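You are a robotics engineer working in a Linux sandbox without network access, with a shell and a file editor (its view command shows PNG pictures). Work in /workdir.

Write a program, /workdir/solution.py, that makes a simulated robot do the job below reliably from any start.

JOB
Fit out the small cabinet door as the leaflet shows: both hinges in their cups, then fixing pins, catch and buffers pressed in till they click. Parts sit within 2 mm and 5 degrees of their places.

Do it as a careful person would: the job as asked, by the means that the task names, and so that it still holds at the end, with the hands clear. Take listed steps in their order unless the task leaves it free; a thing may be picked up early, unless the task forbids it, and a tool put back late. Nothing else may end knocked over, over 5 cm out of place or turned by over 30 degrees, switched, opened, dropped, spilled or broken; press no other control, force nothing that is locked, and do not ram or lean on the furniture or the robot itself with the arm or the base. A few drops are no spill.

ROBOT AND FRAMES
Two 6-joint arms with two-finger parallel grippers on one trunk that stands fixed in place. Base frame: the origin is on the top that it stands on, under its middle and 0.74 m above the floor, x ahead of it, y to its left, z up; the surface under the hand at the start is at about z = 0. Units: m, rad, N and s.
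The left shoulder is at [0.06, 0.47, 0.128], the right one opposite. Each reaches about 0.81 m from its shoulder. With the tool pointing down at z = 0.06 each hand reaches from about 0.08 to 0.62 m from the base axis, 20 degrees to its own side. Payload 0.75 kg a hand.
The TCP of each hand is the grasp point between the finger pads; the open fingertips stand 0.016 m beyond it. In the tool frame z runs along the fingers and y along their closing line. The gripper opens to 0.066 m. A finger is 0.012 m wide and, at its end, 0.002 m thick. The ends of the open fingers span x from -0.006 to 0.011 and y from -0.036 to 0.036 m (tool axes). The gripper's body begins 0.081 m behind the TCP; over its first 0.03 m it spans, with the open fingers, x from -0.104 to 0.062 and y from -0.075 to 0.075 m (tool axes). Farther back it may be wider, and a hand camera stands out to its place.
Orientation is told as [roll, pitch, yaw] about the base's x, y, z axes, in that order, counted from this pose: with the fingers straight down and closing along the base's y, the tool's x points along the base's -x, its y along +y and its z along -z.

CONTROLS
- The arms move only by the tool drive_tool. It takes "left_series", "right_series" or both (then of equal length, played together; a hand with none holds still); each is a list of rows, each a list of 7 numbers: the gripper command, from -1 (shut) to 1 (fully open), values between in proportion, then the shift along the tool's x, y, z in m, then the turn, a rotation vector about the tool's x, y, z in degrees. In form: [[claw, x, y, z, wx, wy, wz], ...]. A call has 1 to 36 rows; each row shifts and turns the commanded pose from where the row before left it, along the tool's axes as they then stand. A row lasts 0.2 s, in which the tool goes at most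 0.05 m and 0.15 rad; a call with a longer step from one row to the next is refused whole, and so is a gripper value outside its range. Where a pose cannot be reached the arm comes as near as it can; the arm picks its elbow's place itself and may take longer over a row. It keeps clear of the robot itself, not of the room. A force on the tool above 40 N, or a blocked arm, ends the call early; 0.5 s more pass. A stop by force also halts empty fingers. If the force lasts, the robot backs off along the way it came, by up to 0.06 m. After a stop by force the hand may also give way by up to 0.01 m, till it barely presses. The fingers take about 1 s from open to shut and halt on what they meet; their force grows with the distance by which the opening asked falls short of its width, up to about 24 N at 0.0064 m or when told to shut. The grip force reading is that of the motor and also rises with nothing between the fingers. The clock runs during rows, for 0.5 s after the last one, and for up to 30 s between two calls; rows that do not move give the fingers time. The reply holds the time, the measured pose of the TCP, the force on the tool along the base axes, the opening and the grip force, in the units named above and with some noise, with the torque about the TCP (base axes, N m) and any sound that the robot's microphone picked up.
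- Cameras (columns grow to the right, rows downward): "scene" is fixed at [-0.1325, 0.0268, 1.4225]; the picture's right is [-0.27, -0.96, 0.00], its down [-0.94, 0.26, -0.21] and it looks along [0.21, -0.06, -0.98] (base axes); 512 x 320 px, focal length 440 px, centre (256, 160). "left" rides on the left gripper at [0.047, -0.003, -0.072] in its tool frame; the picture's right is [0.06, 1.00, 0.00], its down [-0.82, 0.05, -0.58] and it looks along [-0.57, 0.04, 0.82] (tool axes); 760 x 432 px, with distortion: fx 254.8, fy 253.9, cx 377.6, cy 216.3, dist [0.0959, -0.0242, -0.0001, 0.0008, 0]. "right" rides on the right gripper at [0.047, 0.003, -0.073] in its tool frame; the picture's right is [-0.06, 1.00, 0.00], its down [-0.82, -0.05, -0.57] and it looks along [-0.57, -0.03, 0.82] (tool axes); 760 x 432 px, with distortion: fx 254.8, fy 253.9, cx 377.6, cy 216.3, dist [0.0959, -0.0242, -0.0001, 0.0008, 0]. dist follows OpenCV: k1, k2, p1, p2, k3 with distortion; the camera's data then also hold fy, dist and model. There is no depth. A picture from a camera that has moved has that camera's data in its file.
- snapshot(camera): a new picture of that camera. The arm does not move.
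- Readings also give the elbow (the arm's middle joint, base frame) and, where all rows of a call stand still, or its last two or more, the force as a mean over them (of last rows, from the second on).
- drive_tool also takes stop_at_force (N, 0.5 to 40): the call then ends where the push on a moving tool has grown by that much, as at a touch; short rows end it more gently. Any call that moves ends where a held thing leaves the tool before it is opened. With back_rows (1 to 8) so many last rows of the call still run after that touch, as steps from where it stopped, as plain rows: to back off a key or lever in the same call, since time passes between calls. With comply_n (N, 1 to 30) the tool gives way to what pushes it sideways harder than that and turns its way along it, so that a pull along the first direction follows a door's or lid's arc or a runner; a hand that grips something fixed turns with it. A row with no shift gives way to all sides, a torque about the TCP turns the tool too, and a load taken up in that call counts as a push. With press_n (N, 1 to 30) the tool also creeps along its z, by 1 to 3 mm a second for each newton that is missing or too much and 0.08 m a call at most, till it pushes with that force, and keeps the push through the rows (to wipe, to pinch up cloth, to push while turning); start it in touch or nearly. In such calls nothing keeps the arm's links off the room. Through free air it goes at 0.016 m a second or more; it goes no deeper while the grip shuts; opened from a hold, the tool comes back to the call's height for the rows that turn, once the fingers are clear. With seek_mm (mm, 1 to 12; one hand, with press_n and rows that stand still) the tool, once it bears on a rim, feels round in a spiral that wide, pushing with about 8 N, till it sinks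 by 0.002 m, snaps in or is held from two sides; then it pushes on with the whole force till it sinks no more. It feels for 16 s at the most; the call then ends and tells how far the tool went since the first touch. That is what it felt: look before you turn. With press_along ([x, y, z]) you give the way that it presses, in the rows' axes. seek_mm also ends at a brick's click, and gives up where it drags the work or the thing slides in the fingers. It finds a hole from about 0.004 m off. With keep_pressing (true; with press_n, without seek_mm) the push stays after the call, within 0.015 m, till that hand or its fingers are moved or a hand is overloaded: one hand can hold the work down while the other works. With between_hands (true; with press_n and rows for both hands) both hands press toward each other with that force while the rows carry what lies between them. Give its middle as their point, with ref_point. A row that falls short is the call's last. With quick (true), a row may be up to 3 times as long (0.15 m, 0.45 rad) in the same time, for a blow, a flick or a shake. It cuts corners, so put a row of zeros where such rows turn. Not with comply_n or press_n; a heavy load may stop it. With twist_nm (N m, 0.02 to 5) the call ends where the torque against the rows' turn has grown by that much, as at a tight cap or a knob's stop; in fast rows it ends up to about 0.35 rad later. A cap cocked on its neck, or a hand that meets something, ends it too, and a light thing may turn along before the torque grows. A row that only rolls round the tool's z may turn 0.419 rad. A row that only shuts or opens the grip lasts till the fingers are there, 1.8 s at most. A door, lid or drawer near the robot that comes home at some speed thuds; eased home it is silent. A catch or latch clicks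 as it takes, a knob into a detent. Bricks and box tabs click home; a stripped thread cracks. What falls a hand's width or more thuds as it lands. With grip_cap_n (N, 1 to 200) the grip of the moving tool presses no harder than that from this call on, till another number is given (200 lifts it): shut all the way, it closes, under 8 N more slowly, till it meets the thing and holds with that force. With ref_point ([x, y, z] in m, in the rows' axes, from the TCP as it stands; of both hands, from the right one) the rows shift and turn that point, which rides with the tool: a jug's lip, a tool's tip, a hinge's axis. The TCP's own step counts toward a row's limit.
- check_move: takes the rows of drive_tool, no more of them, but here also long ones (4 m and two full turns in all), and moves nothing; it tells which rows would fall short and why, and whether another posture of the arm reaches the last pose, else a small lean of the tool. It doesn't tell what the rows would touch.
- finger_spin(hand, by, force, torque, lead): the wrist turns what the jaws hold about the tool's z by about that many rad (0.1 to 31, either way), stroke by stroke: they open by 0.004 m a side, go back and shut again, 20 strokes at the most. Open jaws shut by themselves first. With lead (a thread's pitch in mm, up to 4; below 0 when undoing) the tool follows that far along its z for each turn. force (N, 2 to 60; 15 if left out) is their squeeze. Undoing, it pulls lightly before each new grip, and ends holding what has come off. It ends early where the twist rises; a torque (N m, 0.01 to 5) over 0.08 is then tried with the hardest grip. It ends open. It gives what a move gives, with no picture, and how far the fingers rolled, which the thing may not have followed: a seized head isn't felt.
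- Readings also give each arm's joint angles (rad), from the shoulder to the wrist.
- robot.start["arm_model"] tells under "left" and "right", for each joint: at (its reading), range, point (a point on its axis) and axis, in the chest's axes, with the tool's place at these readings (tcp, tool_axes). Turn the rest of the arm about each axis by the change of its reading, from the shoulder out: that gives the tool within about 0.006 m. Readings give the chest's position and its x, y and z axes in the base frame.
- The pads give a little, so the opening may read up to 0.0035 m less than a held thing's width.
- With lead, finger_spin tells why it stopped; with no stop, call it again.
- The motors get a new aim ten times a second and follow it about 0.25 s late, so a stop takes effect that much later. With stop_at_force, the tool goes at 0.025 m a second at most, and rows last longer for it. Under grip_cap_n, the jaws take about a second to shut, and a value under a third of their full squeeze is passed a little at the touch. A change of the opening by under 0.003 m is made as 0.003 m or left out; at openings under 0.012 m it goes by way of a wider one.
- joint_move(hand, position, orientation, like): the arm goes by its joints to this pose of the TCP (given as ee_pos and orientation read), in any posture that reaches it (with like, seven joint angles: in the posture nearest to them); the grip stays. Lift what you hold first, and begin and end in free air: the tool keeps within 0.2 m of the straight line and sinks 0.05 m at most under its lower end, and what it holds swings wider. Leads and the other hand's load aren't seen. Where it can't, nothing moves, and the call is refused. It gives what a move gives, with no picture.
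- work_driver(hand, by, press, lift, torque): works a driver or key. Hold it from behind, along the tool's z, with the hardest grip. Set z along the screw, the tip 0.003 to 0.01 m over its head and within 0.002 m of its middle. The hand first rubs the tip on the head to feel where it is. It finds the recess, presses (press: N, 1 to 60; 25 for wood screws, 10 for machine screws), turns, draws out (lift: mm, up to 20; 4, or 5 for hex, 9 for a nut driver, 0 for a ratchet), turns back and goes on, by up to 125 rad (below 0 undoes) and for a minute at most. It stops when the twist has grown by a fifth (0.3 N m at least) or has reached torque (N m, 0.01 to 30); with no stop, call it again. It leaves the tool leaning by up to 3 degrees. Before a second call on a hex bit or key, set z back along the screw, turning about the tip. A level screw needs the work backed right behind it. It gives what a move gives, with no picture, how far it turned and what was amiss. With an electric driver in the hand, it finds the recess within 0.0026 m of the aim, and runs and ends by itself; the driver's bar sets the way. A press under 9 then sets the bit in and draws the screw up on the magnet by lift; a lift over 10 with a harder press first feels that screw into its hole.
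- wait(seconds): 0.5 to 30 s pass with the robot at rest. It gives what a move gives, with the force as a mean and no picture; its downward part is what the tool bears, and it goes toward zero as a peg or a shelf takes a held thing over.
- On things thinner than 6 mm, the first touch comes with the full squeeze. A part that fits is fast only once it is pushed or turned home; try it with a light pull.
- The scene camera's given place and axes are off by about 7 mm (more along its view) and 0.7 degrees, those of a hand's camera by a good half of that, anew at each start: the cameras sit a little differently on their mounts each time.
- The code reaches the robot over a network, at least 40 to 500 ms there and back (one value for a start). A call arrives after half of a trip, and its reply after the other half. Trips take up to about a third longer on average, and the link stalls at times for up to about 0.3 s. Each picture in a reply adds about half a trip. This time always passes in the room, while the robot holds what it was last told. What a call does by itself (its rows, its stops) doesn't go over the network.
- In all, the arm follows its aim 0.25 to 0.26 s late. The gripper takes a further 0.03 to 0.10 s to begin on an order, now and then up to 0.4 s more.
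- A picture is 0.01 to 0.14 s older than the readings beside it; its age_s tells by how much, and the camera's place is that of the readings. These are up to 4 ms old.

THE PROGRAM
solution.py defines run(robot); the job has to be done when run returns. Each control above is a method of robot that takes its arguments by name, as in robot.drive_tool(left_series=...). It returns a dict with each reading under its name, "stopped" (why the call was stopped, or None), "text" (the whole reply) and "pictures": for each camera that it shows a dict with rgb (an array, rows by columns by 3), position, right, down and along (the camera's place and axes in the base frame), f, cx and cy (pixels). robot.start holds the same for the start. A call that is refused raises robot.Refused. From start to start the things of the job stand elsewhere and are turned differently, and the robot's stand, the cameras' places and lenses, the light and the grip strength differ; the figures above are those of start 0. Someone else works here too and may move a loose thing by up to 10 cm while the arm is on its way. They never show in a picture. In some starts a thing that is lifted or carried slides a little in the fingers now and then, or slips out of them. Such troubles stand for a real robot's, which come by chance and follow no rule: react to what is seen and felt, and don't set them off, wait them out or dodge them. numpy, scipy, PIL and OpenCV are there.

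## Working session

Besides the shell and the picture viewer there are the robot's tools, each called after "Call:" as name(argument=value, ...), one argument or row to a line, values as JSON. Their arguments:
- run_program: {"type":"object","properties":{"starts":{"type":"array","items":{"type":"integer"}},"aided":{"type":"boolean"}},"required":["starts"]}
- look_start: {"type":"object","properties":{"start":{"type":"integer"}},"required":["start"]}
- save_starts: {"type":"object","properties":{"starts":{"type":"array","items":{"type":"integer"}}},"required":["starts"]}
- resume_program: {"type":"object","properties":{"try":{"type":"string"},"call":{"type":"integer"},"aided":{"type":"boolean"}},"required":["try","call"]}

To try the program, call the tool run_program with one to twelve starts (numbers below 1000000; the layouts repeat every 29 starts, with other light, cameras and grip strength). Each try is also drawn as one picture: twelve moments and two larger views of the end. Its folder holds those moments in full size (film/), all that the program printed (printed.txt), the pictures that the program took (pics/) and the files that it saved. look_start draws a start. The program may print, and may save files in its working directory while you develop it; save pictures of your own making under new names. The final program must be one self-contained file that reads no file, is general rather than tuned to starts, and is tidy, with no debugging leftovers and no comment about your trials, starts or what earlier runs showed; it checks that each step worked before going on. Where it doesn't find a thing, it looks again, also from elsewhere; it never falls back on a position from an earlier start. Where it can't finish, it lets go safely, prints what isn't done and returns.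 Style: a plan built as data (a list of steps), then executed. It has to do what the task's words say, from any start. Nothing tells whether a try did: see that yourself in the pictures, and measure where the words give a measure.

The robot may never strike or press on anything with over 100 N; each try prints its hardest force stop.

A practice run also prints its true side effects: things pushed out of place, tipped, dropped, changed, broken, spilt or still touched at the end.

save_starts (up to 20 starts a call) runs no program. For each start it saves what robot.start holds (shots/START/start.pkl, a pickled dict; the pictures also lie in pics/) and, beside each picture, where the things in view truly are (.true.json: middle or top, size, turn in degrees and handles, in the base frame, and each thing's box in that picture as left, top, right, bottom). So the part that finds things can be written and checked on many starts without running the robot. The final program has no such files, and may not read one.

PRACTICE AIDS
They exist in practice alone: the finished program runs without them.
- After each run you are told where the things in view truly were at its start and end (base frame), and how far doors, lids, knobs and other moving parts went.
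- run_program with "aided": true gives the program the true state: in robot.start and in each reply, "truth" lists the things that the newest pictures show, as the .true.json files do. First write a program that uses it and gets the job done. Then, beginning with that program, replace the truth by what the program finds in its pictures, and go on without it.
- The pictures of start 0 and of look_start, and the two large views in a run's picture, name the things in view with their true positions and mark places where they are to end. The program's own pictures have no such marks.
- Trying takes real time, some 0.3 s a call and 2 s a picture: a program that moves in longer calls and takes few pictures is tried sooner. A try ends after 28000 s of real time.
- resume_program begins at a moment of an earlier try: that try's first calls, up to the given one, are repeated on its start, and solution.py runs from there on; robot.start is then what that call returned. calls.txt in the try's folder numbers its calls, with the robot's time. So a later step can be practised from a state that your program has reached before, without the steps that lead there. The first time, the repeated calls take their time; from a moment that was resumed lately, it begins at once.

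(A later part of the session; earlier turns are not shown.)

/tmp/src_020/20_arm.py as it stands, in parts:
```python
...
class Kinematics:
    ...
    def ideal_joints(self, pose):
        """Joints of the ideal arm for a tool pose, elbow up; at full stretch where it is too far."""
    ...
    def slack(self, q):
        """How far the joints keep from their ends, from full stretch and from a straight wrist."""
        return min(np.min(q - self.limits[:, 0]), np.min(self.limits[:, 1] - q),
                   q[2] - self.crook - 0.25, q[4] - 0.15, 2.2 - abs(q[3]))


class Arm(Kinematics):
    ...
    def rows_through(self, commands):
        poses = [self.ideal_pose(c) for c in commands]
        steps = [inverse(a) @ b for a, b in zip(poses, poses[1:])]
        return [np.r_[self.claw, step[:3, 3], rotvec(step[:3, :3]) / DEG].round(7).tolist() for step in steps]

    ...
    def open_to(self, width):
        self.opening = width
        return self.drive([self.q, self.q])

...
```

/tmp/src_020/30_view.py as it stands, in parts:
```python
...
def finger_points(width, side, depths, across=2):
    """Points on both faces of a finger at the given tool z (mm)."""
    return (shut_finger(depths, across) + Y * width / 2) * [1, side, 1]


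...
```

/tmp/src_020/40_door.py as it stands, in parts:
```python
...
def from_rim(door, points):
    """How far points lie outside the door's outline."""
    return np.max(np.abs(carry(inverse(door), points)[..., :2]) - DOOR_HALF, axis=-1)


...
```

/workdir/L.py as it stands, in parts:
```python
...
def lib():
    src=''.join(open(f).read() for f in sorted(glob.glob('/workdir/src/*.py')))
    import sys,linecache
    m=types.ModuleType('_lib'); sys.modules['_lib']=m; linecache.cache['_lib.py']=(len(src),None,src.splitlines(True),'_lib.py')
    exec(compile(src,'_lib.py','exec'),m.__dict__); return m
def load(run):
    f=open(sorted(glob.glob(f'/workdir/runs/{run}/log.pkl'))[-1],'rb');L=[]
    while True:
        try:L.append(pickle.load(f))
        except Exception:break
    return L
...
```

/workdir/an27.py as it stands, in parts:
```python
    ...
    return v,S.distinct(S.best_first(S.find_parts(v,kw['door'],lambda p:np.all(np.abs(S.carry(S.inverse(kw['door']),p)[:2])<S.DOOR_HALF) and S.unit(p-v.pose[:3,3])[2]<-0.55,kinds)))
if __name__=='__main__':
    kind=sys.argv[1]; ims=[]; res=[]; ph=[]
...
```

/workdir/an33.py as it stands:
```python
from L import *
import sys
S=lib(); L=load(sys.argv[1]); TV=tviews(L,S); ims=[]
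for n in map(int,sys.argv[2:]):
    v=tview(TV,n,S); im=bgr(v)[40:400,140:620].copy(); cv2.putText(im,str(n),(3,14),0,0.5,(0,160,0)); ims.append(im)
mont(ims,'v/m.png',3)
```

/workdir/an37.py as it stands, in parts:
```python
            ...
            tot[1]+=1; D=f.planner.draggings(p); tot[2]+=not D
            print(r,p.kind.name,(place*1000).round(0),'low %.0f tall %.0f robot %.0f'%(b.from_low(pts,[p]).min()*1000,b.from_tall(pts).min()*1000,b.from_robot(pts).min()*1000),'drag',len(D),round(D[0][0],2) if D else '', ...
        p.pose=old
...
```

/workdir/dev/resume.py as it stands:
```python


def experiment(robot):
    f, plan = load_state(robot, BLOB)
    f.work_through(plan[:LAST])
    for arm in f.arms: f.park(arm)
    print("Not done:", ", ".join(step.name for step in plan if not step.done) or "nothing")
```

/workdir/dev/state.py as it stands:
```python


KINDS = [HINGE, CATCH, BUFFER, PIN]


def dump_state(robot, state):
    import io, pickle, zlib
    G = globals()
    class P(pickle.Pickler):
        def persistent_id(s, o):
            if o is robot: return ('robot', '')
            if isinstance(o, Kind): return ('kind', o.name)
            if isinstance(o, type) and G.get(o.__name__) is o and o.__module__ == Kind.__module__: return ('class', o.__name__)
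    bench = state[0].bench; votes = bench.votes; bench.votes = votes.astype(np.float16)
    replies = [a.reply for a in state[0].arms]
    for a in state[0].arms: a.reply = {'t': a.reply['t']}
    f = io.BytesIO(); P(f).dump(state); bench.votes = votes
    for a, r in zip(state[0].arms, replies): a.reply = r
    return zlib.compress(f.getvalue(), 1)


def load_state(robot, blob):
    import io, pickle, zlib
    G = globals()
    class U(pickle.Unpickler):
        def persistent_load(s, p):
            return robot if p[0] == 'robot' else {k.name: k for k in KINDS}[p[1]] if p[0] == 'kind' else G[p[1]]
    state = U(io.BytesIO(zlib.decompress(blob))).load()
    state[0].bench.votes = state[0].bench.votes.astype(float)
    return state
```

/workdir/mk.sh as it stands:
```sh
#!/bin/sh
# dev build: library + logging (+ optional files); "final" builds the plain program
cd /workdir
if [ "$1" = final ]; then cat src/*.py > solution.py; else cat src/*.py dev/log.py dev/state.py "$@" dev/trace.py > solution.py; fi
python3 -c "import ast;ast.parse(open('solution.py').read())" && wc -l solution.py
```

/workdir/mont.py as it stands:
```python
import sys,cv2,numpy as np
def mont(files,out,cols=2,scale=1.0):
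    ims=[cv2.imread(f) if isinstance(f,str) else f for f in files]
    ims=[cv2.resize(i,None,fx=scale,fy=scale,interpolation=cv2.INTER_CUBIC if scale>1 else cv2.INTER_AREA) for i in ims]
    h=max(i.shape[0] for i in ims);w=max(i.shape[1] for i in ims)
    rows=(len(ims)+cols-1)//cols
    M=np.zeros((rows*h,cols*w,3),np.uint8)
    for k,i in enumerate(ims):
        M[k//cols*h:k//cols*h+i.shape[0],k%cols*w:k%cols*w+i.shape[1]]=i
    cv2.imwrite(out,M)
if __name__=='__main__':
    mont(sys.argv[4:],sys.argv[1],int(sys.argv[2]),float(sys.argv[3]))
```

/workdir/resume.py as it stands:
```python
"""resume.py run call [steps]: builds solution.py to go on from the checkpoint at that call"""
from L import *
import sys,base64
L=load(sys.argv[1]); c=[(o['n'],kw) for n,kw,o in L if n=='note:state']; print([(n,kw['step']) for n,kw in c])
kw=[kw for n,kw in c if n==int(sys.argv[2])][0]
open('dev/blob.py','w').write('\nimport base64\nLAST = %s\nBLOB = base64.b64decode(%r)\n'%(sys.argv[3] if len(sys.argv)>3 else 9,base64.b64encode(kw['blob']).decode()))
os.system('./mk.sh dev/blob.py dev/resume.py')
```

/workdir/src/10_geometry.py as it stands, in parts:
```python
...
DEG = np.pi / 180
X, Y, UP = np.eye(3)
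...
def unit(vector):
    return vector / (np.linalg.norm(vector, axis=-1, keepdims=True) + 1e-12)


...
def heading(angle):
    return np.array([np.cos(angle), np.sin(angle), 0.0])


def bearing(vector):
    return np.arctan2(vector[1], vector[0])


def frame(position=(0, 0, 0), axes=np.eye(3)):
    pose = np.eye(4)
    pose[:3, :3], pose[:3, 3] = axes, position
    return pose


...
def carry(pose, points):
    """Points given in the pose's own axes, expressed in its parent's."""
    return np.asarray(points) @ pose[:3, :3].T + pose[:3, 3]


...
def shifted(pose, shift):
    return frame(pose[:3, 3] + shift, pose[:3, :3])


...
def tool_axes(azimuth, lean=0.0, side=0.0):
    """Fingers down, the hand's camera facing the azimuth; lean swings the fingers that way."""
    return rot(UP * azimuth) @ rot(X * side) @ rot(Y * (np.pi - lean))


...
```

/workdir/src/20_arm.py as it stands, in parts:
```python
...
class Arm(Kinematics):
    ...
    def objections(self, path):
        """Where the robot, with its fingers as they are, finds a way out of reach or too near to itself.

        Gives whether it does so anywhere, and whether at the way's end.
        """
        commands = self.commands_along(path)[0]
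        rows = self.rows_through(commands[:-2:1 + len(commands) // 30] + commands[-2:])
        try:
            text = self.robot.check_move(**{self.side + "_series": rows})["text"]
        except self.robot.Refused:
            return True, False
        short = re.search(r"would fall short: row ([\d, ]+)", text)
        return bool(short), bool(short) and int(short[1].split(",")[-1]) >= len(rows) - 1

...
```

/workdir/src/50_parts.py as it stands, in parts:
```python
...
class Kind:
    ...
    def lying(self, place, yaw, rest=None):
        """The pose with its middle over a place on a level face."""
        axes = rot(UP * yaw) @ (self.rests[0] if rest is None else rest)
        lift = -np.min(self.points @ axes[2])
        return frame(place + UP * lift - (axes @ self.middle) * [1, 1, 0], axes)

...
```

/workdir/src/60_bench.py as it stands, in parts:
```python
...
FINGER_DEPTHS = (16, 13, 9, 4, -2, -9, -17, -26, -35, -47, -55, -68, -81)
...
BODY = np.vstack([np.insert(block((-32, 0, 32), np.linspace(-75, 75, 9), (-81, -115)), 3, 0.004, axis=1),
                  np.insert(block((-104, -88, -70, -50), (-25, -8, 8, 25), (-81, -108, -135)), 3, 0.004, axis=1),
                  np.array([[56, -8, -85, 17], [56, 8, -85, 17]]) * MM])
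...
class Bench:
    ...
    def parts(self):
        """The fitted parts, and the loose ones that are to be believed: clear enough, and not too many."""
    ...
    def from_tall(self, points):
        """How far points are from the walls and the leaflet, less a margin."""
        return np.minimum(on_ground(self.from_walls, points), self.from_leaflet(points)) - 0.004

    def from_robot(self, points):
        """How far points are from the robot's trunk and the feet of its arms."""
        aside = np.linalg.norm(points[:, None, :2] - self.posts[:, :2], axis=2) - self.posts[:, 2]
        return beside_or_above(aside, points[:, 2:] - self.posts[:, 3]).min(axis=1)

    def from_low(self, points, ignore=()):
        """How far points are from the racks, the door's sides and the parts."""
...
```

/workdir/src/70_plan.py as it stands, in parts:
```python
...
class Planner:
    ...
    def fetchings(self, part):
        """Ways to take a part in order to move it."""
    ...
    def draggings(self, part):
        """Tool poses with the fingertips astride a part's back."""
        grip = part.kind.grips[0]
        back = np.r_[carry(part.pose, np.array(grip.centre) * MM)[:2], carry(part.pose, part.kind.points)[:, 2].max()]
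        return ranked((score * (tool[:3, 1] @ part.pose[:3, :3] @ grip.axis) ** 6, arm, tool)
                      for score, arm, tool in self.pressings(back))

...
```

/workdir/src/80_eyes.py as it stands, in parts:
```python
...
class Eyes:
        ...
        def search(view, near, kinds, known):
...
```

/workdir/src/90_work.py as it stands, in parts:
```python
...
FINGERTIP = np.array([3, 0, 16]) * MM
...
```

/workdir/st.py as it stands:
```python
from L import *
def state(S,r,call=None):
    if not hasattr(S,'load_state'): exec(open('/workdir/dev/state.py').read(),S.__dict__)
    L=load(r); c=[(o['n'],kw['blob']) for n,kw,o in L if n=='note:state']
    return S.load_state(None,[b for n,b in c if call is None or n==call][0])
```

View /workdir/v/m.png

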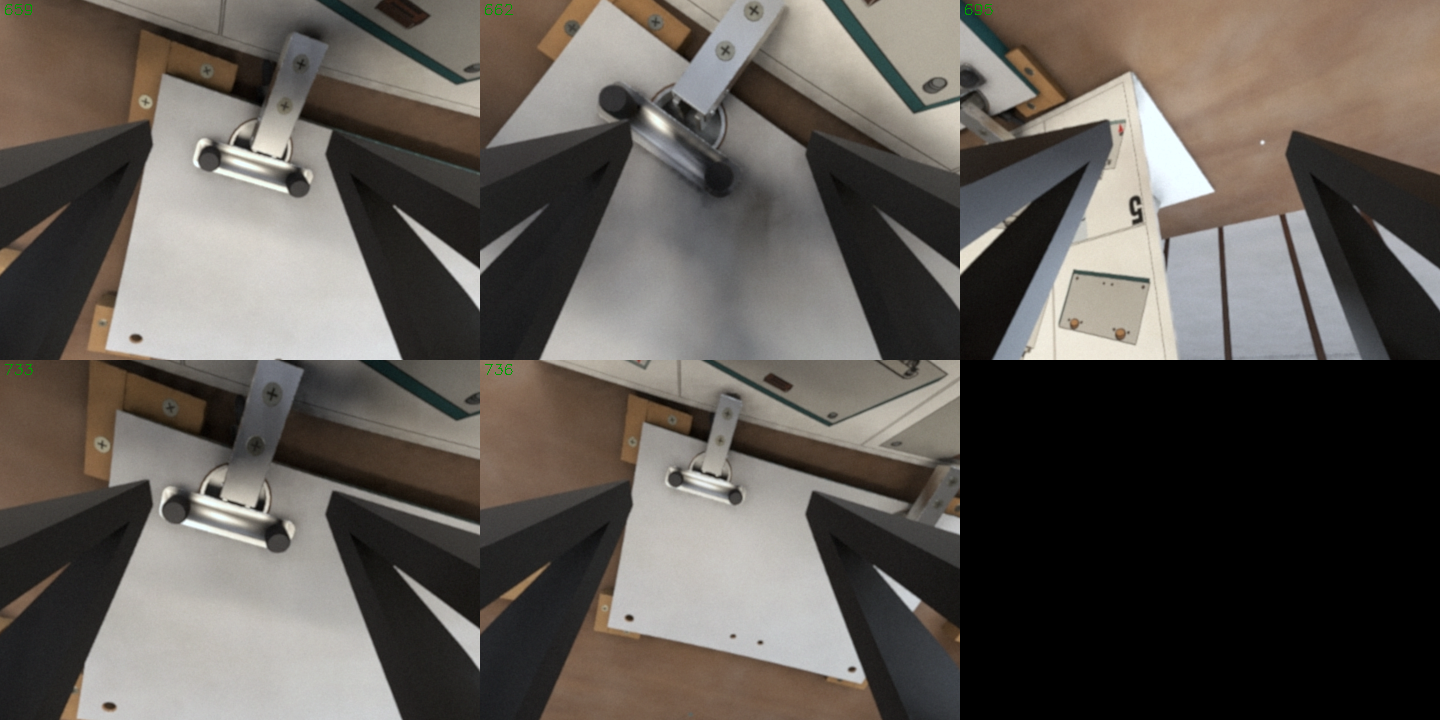

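```bash
cd /workdir && awk '$1>=340 && $1<=395' runs/024_start1029/trace.txt | cut -c1-200 | head -80
```

```text
 341    524    settle([317.2 -11.9 38.9] az-106 t52) -> 0.0006 left[317.5 -11.6 38.4] w25.4 F[0.6, -0.6, 0.6]
 342    525    lower(left[317.5 -11.6 38.4] w25.4 F[0.6, -0.6, 0.6], [317.2 -11.9 35.9] az-106 t52) -> 0.0000 left[316.7 -12.2 35.9] w25.4 F[-0.3, -0.8, 2.1]
 344    528   pick -> left[316.8 -10.7 64.3] w10.8 F[-1.0, 0.4, -1.9] 
 344    528   insert(left[316.8 -10.7 64.3] w10.8 F[-1.0, 0.4, -1.9], [395.8 95.0 20.5] az-179 t0)
 346    533    moved left [385.6 94.9 54.3] az-179 t37
 347    533     look left[385.1 93.5 55.2] w10.8 F[0.8, 0.0, 1.3] drift [0.3 0.1 0.1]
 347    533     fit pin@[395.9 94.0 44.8] m0.27 yaw-179 zx[-0.0, -0.01, 1.0] moved [0.0 0.0 -0.1] [0.4, -0.6, -0.0]
 347    533    look_in_hand(left[384.8 93.4 55.0] w10.8 F[0.8, 0.0, 1.3]) ->  left[385.1 93.5 55.2] w10.8 F[0.8, 0.0, 1.3]
 348    534     drive 4 False left[386.4 93.7 47.0] w0.0 F[0.7, -1.2, 1.6] ['stopped in row 3 (left hand): the held thing left the tool; the commanded pose is now the measured one']
 349    535    settle([385.7 95.0 46.5] az-179 t37, [-5.0 -0.1 23.7]) -> 0.0006 left[386.0 94.6 46.7] w0.0 F[1.9, -1.7, -1.0]
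 349    535    !! look_in_hand(left[386.0 94.6 46.7] w0.0 F[1.9, -1.7, -1.0]) the pin slipped out of the fingers
 349    535   !! insert the pin slipped out of the fingers
 349    535  !! fit the pin slipped out of the fingers
 349    535  recover()
 352    544   moved left [300.0 400.0 230.0] az-10 t0
 352    544  fit(fixing pin 1, <9:hinge 1>)
 352    544   check(hinge 1)
 352    544    seen_in_hole(hinge@[424.8 69.4 21.6] m0.00 yaw1 zx[0.0, 0.0, 1.0])
 355    552     moved left [409.7 96.3 126.4] az112 t12
 356    552     look left[407.1 95.4 125.3] w66.0 F[-1.9, 2.9, -0.5] drift [0.3 -0.3 -0.6]
 356    552     fit hinge@[425.6 69.2 22.4] m0.64 yaw1 zx[0.04, -0.01, 1.0] moved [0.8 -0.2 0.8] [-0.8, -2.4, -0.2]
 358    555     moved left [388.6 147.9 88.4] az112 t48
 359    555     look left[390.9 148.1 86.1] w66.0 F[4.0, -1.7, 0.0] drift [0.5 -0.6 -0.9]
 359    555     fit hinge@[425.1 69.4 20.4] m0.80 yaw1 zx[-0.04, 0.0, 1.0] moved [0.3 0.0 -1.2] [0.1, 2.2, -0.1]
 359    555    seen_in_hole -> <2:True hinge@[425.1 69.4 20.4] m0.80 yaw1 zx[-0.04, 0.0, 1.0]> 
 359    555   seen_in_hole(pin@[395.8 95.0 19.2] m0.00 yaw1 zx[0.0, 0.0, 1.0])
 361    558    moved left [381.0 122.1 79.6] az112 t12
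 362    558    look left[379.9 122.4 79.2] w66.0 F[-2.9, 3.5, -0.7] drift [0.4 -0.4 0.2]
 362    558    fit pin@[393.8 94.8 17.7] m0.31 yaw1 zx[0.01, 0.0, 1.0] moved [-2.0 -0.2 -4.8] [0.1, -0.6, 0.1]
 364    561    moved left [369.9 149.6 50.0] az112 t48
 365    561    look left[371.0 147.8 51.7] w66.0 F[1.8, -1.9, -1.4] drift [0.0 -0.1 -0.6]
 365    561    fit pin@[398.2 93.4 22.5] m0.21 yaw1 zx[-0.0, -0.0, 1.0] moved [2.3 -1.6 0.1] [-0.2, 0.1, 0.2]
 365    561   seen_in_hole -> <2:False pin@[398.2 93.4 22.5] m0.21 yaw1 zx[-0.0, -0.0, 1.0]> 
 365    561   inspect(pin@[386.0 94.6 24.0] m1.00 yaw0 zx[1.0, 0.0, 0.0])
 367    564    moved left [371.6 121.9 84.4] az111 t12
 368    564    look left[370.4 122.6 82.4] w66.0 F[-3.2, 2.5, -0.6] drift [0.3 -0.4 0.0]
 368    564    found pin@[445.8 98.1 6.3] m0.60 yaw2 zx[1.0, -0.0, 0.02]
 368    564    fit pin@[388.0 94.7 24.2] m0.26 yaw0 zx[1.0, 0.0, -0.02] moved [1.9 0.2 0.2] [0.0, -1.0, 0.2]
 371    579    moved left [416.3 107.1 161.7] az156 t12
 372    579    look left[416.5 108.1 159.5] w66.0 F[-3.7, 3.9, -1.6] drift [0.5 -0.2 0.3]
 372    579    found pin@[440.5 97.7 6.2] m0.63 yaw8 zx[1.0, -0.0, -0.03]
 372    579    fit pin@[442.0 98.0 6.5] m0.64 yaw2 zx[1.0, -0.0, 0.01] moved [-3.8 -0.1 0.2] [0.0, -0.4, 0.4]
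 374    582    moved left [411.1 107.0 66.5] az156 t12
 375    582    look left[413.3 106.6 69.8] w66.0 F[1.0, -0.9, 1.5] drift [0.4 0.2 -0.3]
 375    582    found pin@[440.9 98.2 6.4] m0.65 yaw-0 zx[0.99, 0.0, -0.1]
 375    582    fit pin@[439.9 98.3 6.4] m0.64 yaw1 zx[1.0, -0.0, -0.03] moved [-0.6 0.5 0.2] [0.1, -0.0, -6.4]
 375    582    measure(pin@[440.9 98.2 6.4] m0.65 yaw-0 zx[0.99, 0.0, -0.1], )
 377    584     moved left [391.4 116.4 49.1] az156 t36
 378    584     look left[392.3 115.3 49.0] w66.0 F[2.8, -3.1, -1.8] drift [0.0 -0.2 -0.0]
 378    584     fit pin@[441.4 98.0 18.1] m0.73 yaw1 zx[0.98, -0.04, -0.19] moved [0.5 -0.1 11.7] [-2.2, -5.3, 1.8]
 378    584     fit pin@[441.4 98.0 18.2] m0.71 yaw1 zx[0.98, -0.03, -0.17] moved [0.6 -0.1 12.2] [-1.6, -10.0, 1.9]
 378    584     fit pin@[440.9 97.8 10.8] m0.27 yaw-190 zx[0.84, 0.4, -0.36] moved [0.0 -0.3 4.8] [-21.0, 24.9, -14.3]
 378    584     fit pin@[438.2 98.5 22.4] m0.52 yaw6 zx[0.28, -0.14, -0.95] moved [-2.7 0.3 11.1] [-8.7, 16.2, 5.5]
 378    584     fit pin@[438.1 98.5 22.2] m0.50 yaw-174 zx[-0.27, 0.15, -0.95] moved [-2.8 0.4 10.9] [-9.5, 15.2, 4.8]
 378    584    measure -> pin@[441.4 98.0 18.1] m0.73 yaw2 zx[0.98, -0.0, -0.19] 
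 378    584   inspect -> pin@[441.4 98.0 18.1] m0.73 yaw2 zx[0.98, -0.0, -0.19] 
 378    584   fitting_holds(pin@[441.4 98.0 18.1] m0.73 yaw2 zx[0.98, -0.0, -0.19], [395.8 95.0 20.5] az-179 t0) -> <4:<2:0.9455 hold(left (0, 0, 5.5) w12 f1 l52 g6.5)>> 0.2s
 378    584   direct_holds(pin@[441.4 98.0 18.1] m0.73 yaw2 zx[0.98, -0.0, -0.19], <4:<2:0.9455 hold(left (0, 0, 5.5) w12 f1 l52 g6.5)>>) -> <0:> 0.0s
 378    584   stage(pin@[441.4 98.0 18.1] m0.73 yaw2 zx[0.98, -0.0, -0.19], <4:<2:0.9455 hold(left (0, 0, 5.5) w12 f1 l52 g6.5)>>)
 378    584    fetchings(pin@[441.4 98.0 18.1] m0.73 yaw2 zx[0.98, -0.0, -0.19]) -> <13:<2:0.1033 hold(left (0, 0, 5.5) w12 f-1 l-24 g4.0)>> 5.4s
 378    584    spots(pin@[441.4 98.0 18.1] m0.73 yaw2 zx[0.98, -0.0, -0.19], <4:<2:0.9455 hold(left (0, 0, 5.5) w12 f1 l52 g6.5)>>) -> <216:<2:1.0596 [316.0 -20.8 24.0] az76 t90>> 1.2s
 378    584    pick(pin@[441.4 98.0 18.1] m0.73 yaw2 zx[0.98, -0.0, -0.19], <13:hold(left (0, 0, 5.5) w12 f-1 l-24 g4.0)>)
 381    593     moved left [429.5 99.8 51.2] az-175 t27
 382    593     look left[429.8 101.6 50.1] w20.3 F[-2.2, 2.1, 0.5] drift [0.0 0.0 0.0]
 382    593     fit pin@[441.1 98.6 18.2] m0.66 yaw2 zx[0.99, -0.0, -0.17] moved [-0.3 0.6 0.2] [-0.0, 1.4, -0.2]
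 383    594     settle([429.2 100.4 45.6] az-175 t27) -> 0.0006 left[429.1 99.9 45.7] w20.3 F[-2.9, 2.9, 1.0]
 385    597     lower(left[429.1 99.9 45.7] w20.3 F[-2.9, 2.9, 1.0], [429.2 100.4 33.6] az-175 t27) -> 0.0006 left[430.0 99.7 34.2] w20.3 F[4.0, -3.2, -1.0]
 386    599     settle([429.2 100.4 32.6] az-175 t27) -> 0.0002 left[429.4 100.3 32.8] w20.3 F[0.3, -0.5, 3.0]
 387    600     lower(left[429.4 100.3 32.8] w20.3 F[0.3, -0.5, 3.0], [429.2 100.4 29.6] az-175 t27) -> -0.0005 left[429.0 101.0 29.1] w20.3 F[0.4, -0.3, 4.7]
 388    600    !! pick the fingers did not close on the pin as they should
 388    600   !! stage the fingers did not close on the pin as they should
 388    600  !! fit the fingers did not close on the pin as they should
 388    600  recover()
 391    609   moved left [300.0 400.0 230.0] az-10 t0
 391    609  fit(fixing pin 1, <9:hinge 1>)
 391    609   check(hinge 1)
 391    609    seen_in_hole(hinge@[424.8 69.4 21.6] m0.00 yaw1 zx[0.0, 0.0, 1.0])
 394    617     moved left [409.7 96.3 126.4] az112 t12
 395    617     look left[408.9 97.0 123.7] w66.0 F[-0.1, 1.7, 0.7] drift [0.6 -0.3 -0.5]
 395    617     fit hinge@[425.6 69.2 22.5] m0.64 yaw0 zx[0.04, -0.02, 1.0] moved [0.8 -0.2 0.8] [-1.0, -2.2, -0.3]
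```

```bash
cd /workdir && python3 an33.py 024_start1029 375 378 382 2>&1 | tail -1; python3 - <<'E'
from L import *
L=load('024_start1029'); k=0
for n,kw,o in L:
    if n=='drive_tool':
        pass
i=0
for n,kw,o in L:
    if not n.startswith('note'):
        i+=1
        if 383<=i<=390 and n=='drive_tool': print(i,len(kw['left_series']),kw['left_series'][-1][0],o['left_grip_width'],o['left_grip_force'],o['left_wrist_force'],o['stopped'], o['text'][:100] if 'heard' in o['text'] else '')
E
```

```text
384 3 -0.3939394 0.0203 0.0 [-2.9, 2.9, 1.0] None 
385 4 -0.3939394 0.0203 0.0 [0.5, -0.7, 1.9] None 
386 2 -0.3939394 0.0203 0.1 [4.0, -3.2, -1.0] None 
387 3 -0.3939394 0.0203 0.1 [0.3, -0.5, 3.0] None 
388 1 -0.3939394 0.0203 0.1 [0.4, -0.3, 4.7] None 
389 1 -1.0 0.0 23.8 [1.4, -0.3, 1.3] None 
390 4 -1.0 0.0 24.0 [0.7, 0.8, -3.1] None 
```

View /workdir/v/m.png

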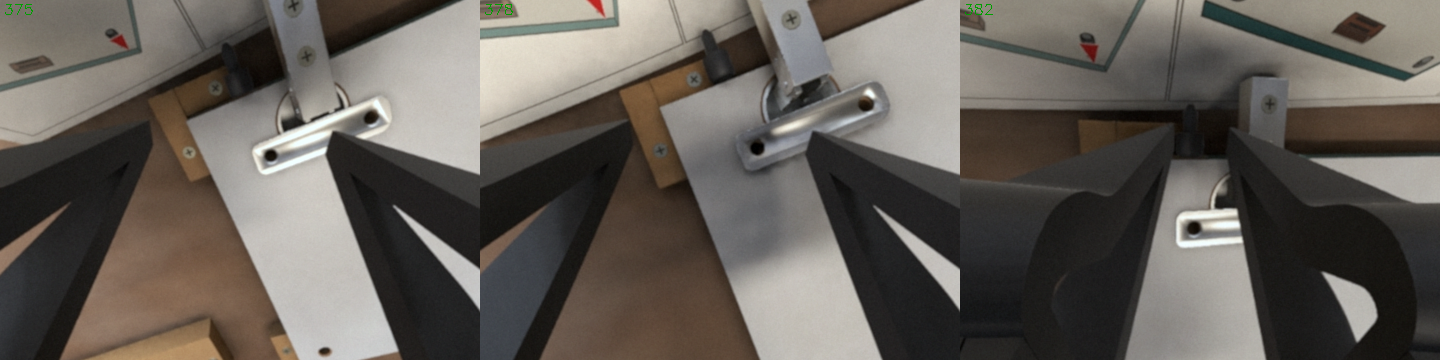

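```bash
cd /workdir && cp -r src /tmp/src_024 && cat > an38.py <<'E'
from st import *
import sys,time
S=lib(); rng=np.random.default_rng(int(sys.argv[1])); n=0; cases=[]
for r in sys.argv[2:]:
    f,plan=state(S,r); b=f.bench; parts=b.parts()
    for k in range(45):
        p=parts[k%len(parts)]; old=p.pose
        for _ in range(200):
            place=p.place*[1,1,0]+rng.uniform(.03,.1)*S.heading(rng.uniform(0,7)); pose=p.kind.lying(place,rng.uniform(0,7)); pts=S.carry(pose,p.kind.points)
            if b.from_low(pts,[p]).min()>0.003 and S.from_rim(b.door,pts).min()>0.003 and b.from_tall(pts).min()>0 and b.from_robot(pts).min()>0 and place[0]>0.0: break
        n+=1; lo,ta,ro=b.from_low(pts,[p]).min()*1000,b.from_tall(pts).min()*1000,b.from_robot(pts).min()*1000
        if lo>14 and ta>110 and ro>40: continue
        p.pose=pose; F=f.planner.fetchings(p); good=sum(s>0.03 for s,_ in F)
        if good<3:
            D=f.planner.draggings(p); cases.append((r,parts.index(p),pose))
            print(r,p.kind.name,(place*1000).round(0),'low %.0f tall %.0f robot %.0f'%(lo,ta,ro),'fetch',len(F),good,'drag',len(D),round(D[0][0],2) if D else '',flush=True)
        p.pose=old
print(n,len(cases)); pickle.dump(cases,open(f'v/cases{sys.argv[1]}.pkl','wb'))
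E
(time python3 an38.py 1 024_start1015 024_start1016 024_start1019 024_start1023 024_start1026 024_start1027) > /tmp/mc1.txt 2>&1 &
python3 an38.py 2 024_start1028 024_start1029 024_start1031 024_start1032 024_start1033 024_start1034 > /tmp/mc2.txt 2>&1; wait; cat /tmp/mc1.txt /tmp/mc2.txt
```

```text
024_start1016 pin [   6. -327.    0.] low 160 tall 248 robot 34 fetch 3 0 drag 0 
024_start1016 buffer [  51. -348.    0.] low 114 tall 232 robot 6 fetch 0 0 drag 2 0.06
024_start1016 pin [ 59. -51.   0.] low 98 tall 373 robot 17 fetch 5 1 drag 2 0.02
024_start1026 buffer [ 182. -486.    0.] low 40 tall 138 robot 6 fetch 0 0 drag 17 0.23
024_start1027 hinge [ 71. 334.   0.] low 71 tall 324 robot 6 fetch 1 1 drag 20 0.27
270 5

real	2m34.927s
user	2m20.189s
sys	0m0.420s
024_start1028 buffer [ 170. -346.    0.] low 4 tall 233 robot 47 fetch 0 0 drag 72 0.66
024_start1028 buffer [ 164. -240.    0.] low 6 tall 235 robot 132 fetch 12 2 drag 105 0.99
024_start1031 pin [  33. -315.    0.] low 141 tall 259 robot 38 fetch 1 0 drag 3 0.08
024_start1032 pin [ 483. -200.    0.] low 15 tall 7 robot 380 fetch 9 0 drag 23 0.22
024_start1033 pin [ 459. -137.    0.] low 5 tall 19 robot 400 fetch 9 0 drag 35 0.34
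024_start1034 buffer [ 114. -357.    0.] low 65 tall 216 robot 9 fetch 0 0 drag 24 0.3
270 6
```

```bash
cd /workdir && python3 resume.py 024_start1027 566 >/dev/null && cat > dev/exp_foot.py <<'E'


def experiment(robot):
    import pickle
    f, plan = load_state(robot, BLOB)
    rng, out = np.random.default_rng(0), []
    for arm in f.arms:
        arm.open_to(0.022 if arm.side == 'right' else 0.0)
        n = 0
        while n < 450:
            tip = arm.shoulder * [1, 1, 0] + rng.uniform(0.108, 0.15) * heading(-arm.outward * rng.uniform(-25, 110) * DEG) + UP * rng.uniform(0.002, 0.025)
            axes = tool_axes(rng.uniform(0, 7), rng.uniform(-50, 55) * DEG, rng.uniform(-35, 35) * DEG)
            tool = frame(tip - axes @ FINGERTIP, axes)
            q = arm.ideal_joints(tool)
            if arm.slack(q) < 0.02 or axes[2, 2] > -0.55: continue
            fingers = np.concatenate([finger_points(arm.width, side, FINGER_DEPTHS, 4) for side in (1, -1)])
            room = min(f.bench.from_robot(carry(tool, fingers)).min(), (f.bench.from_robot(carry(tool, BODY[:, :3])) - BODY[:, 3]).min())
            if not -0.012 < room < 0.03: continue
            over = arm.ideal_joints(shifted(tool, UP * 0.12 + 0.05 * unit((tip - arm.shoulder) * [1, 1, 0])))
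            path = [arm.q, *np.linspace(arm.q, over, 10)[1:], *np.linspace(over, q, 6)[1:], q]
            rows = arm.rows_through(path)
            try: text = robot.check_move(**{arm.side + "_series": rows})["text"]
            except robot.Refused as e: text = 'refused ' + str(e)
            out.append((arm.side, arm.width, q, tool, room, len(rows), text)); n += 1
    pickle.dump(out, open('foot.pkl', 'wb'))
E
./mk.sh dev/blob.py dev/exp_foot.py
```

```text
2137 solution.py
```

Call:
resume_program(
  try="024_start1027",
  call=566,
  aided=true,
)

```text
start 1027: the program ran to its end; ended at 1122 s after 902 calls; force stops 0; side effects: none; picture: runs/025_start1027/film.png
truly, at the start (base frame, m): pin-on hinge middle [0.076, 0.234, 0.015], turned -130.0 degrees; pin-on hinge middle [0.276, 0.278, 0.013], turned -56.0 degrees; fixing pin middle [0.353, -0.306, 0.006], turned -154.0 degrees; door buffer middle [0.248, -0.403, 0.008], turned 37.0 degrees; press-in catch middle [0.137, -0.216, 0.008], turned 27.0 degrees; fittings box leaflet middle [0.508, 0.87, 0.133], turned -90.0 degrees
truly, at the end (base frame, m): pin-on hinge middle [0.382, 0.116, 0.021], turned -90.0 degrees; pin-on hinge middle [0.382, -0.064, 0.022], turned -90.0 degrees; fixing pin middle [0.352, -0.09, 0.019], turned -45.0 degrees; door buffer middle [0.248, -0.403, 0.008], turned 37.0 degrees; press-in catch middle [0.137, -0.216, 0.008], turned 27.0 degrees; small cabinet door middle [0.281, 0.026, 0.009], turned -90.0 degrees
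```

```bash
cd /workdir && cat > an39.py <<'E'
from st import *
import re,collections
S=lib(); D=pickle.load(open('runs/025_start1027/foot.pkl','rb'))
def bad(n,t):
    m=re.search(r"would fall short: row ([\d, ]+)",t); return bool(m) and int(m[1].split(',')[-1])>=n-1
y=np.array([bad(d[5],d[6]) for d in D]); room=np.array([d[4] for d in D])*1000
if __name__=='__main__':
    print(collections.Counter(re.sub(r'[-\d.,]+','',d[6])[:90].replace('  ',' ').replace('  ',' ').replace('  ',' ')[:70] for d in D).most_common(5))
    for lo in range(-12,30,3):
        s=(room>=lo)&(room<lo+3); print(lo,s.sum(),y[s].sum())
E
python3 an39.py
```

```text
[('every row is in reach', 562), ("right hand would fall short: row (row : the arm would meet the robot's", 200), ("left hand would fall short: row (row : the arm would meet the robot's ", 134), ('right hand would fall short: row (row : joint at its end ( is at the s', 3), ('left hand would fall short: row (row : joint at its end ( is at the sh', 1)]
-12 71 70
-9 77 72
-6 89 73
-3 90 53
0 86 33
3 64 14
6 64 13
9 67 1
12 76 0
15 53 0
18 50 0
21 38 0
24 40 0
27 35 0
```

```bash
cd /workdir && cat > an40.py <<'E'
from an39 import *
f,plan=state(S,'024_start1027',566); b=f.bench
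rows=[]
for (side,w,q,tool,r,n,t),bad_ in zip(D,y):
    arm=f.arms[side=='right']
    fingers=np.concatenate([S.finger_points(w,s,S.FINGER_DEPTHS,4) for s in (1,-1)]); hand=np.r_[fingers,S.BODY[:,:3]]; rad=np.r_[np.zeros(len(fingers)),S.BODY[:,3]]
    P=S.carry(tool,hand); d=b.from_robot(P)-rad; k=d.argmin(); rel=P[k]-arm.shoulder*[1,1,0]
    rows.append((bad_,d[k]*1000,*(hand[k]*1000),np.hypot(*rel[:2])*1000,-arm.outward*S.bearing(rel)/S.DEG,rel[2]*1000,side=='right'))
R=np.array(rows); np.set_printoptions(precision=0)
print('refused with room'); 
for r in R[(R[:,0]==1)&(R[:,1]>3)]: print(r[1:])
print('accepted without'); 
for r in R[(R[:,0]==0)&(R[:,1]<-3.5)]: print(r[1:])
E
python3 an40.py
```

```text
refused with room
[  5. -18. -20. -35. 114.  52.  67.   0.]
[  5. -22. -23. -47. 114.  21.  80.   0.]
[  7.   0.  75. -81. 108.  36.  95.   0.]
[  4.  -6.   6.   4. 113.  38.  16.   0.]
[  5.   0. -75. -81. 101. -18.  93.   0.]
[  7. -22. -34. -47. 116. -36.  78.   1.]
[  7.  -5.  15.   9. 116.  41.  23.   1.]
[  9.  21. -31. -35. 118. -22.  64.   1.]
[  3. -22.  34. -47. 112.  21.  79.   1.]
[  6.   8. -11.  16. 115. -21.  30.   1.]
[  3.   8.  13.  16. 112.  44.  28.   1.]
[  3.  -2.  13.  16. 112.  31.  24.   1.]
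[  7.  29. -34. -47. 116.  49.  83.   1.]
[  5.  -5. -34. -47. 114.   3.  84.   1.]
[  4. -18.  31. -35. 113.  53.  73.   1.]
[  8. -18.  31. -35. 117.  42.  81.   1.]
[  8. -18. -31. -35. 117.  30.  68.   1.]
[  5.  -2.  13.  16. 114.  40.  26.   1.]
[ 11. -18. -31. -35. 120.  39.  62.   1.]
[  8.  31.  35. -55. 117.  39.  82.   1.]
[  7.  21.  31. -35. 116.  56.  62.   1.]
[  5. -24.  35. -55. 114.  15.  85.   1.]
[  8. -22.  34. -47. 117. -23.  83.   1.]
[  5.  -2.  13.  16. 114.  -9.  18.   1.]
[  7.  13. -19.  -2. 116. -14.  32.   1.]
[  3.  -2. -13.  16. 112.  28.  30.   1.]
[  4.  -5.  34. -47. 113.  64.  70.   1.]
[  7.   8. -13.  16. 116. -12.  15.   1.]
accepted without
[ -6.  56.   8. -85. 111.  17.  95.   0.]
[ -4.  56.   8. -85. 116. -58.  95.   0.]
[ -5.  56.   8. -85. 115. -13.  94.   0.]
[ -4.  56.  -8. -85. 116.  14.  95.   0.]
[ -7.  29.  23. -47. 102.  -2.  74.   0.]
[ -11. -104.  -25.  -81.   56.  -56.  103.    0.]
[ -8.  32.  75. -81.  59.  61. 106.   0.]
[  -8. -104.   -8.  -81.   60.   32.  105.    0.]
[ -5.  56.   8. -85. 108.  51.  96.   0.]
[ -5. -22. -23. -47. 104.  73.  73.   0.]
[  -6. -104.   25.  -81.   57.  -32.  108.    1.]
[ -6.  -2.  13.  16. 103.  66.   9.   1.]
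[ -7.   8. -13.  16. 102.  68.  11.   1.]
[ -4.  -2.  13.  16. 105.   3.  19.   1.]
[ -4.   8. -13.  16. 105.  56.   4.   1.]
[ -5.  56.  -8. -85.  99.  34.  96.   1.]
[ -4. -32. -75. -81. 108.  38.  84.   1.]
```

```bash
cd /workdir && cat > an41.py <<'E'
from an39 import *
f,plan=state(S,'024_start1027',566); b=f.bench
ims=[np.full((760,560,3),255,np.uint8) for _ in range(3)]
def px(rel): return (int(180+rel[0]*2400),int(380-rel[1]*2400))
for im in ims[:2]: cv2.circle(im,px([0,0]),int(.109*2400),(200,200,200))
for want in (0,1):
  for (side,w,q,tool,r,n,t),bad_ in zip(D,y):
    if bad_!=want: continue
    arm=f.arms[side=='right']; im=ims[side=='right']
    fingers=np.concatenate([S.finger_points(w,s,S.FINGER_DEPTHS,4) for s in (1,-1)]); hand=np.r_[fingers,S.BODY[:,:3]]; rad=np.r_[np.zeros(len(fingers)),S.BODY[:,3]]
    P=S.carry(tool,hand); d=b.from_robot(P)-rad; k=d.argmin(); rel=P-arm.shoulder*[1,1,0]
    rz=lambda p:(int(np.hypot(*p[:2])*3500),int(740-p[2]*3500))
    if not bad_:
        for p in rel[rel[:,2]<0.075]: cv2.circle(im,px(p),1,(0,160,0),-1)
        for p in rel: cv2.circle(ims[2],rz(p),1,(0,160,0),-1)
    else:
        if k<len(fingers) and rel[k,2]<0.08: cv2.circle(im,px(rel[k]),2,(0,0,255),-1)
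        if d[k]>-0.002: cv2.circle(ims[2],rz(rel[k]),2,(0,0,255) if k<len(fingers) else (255,0,0),-1)
cv2.imwrite('v/m.png',np.hstack(ims))
E
python3 an41.py
```

```text
(no output)
```

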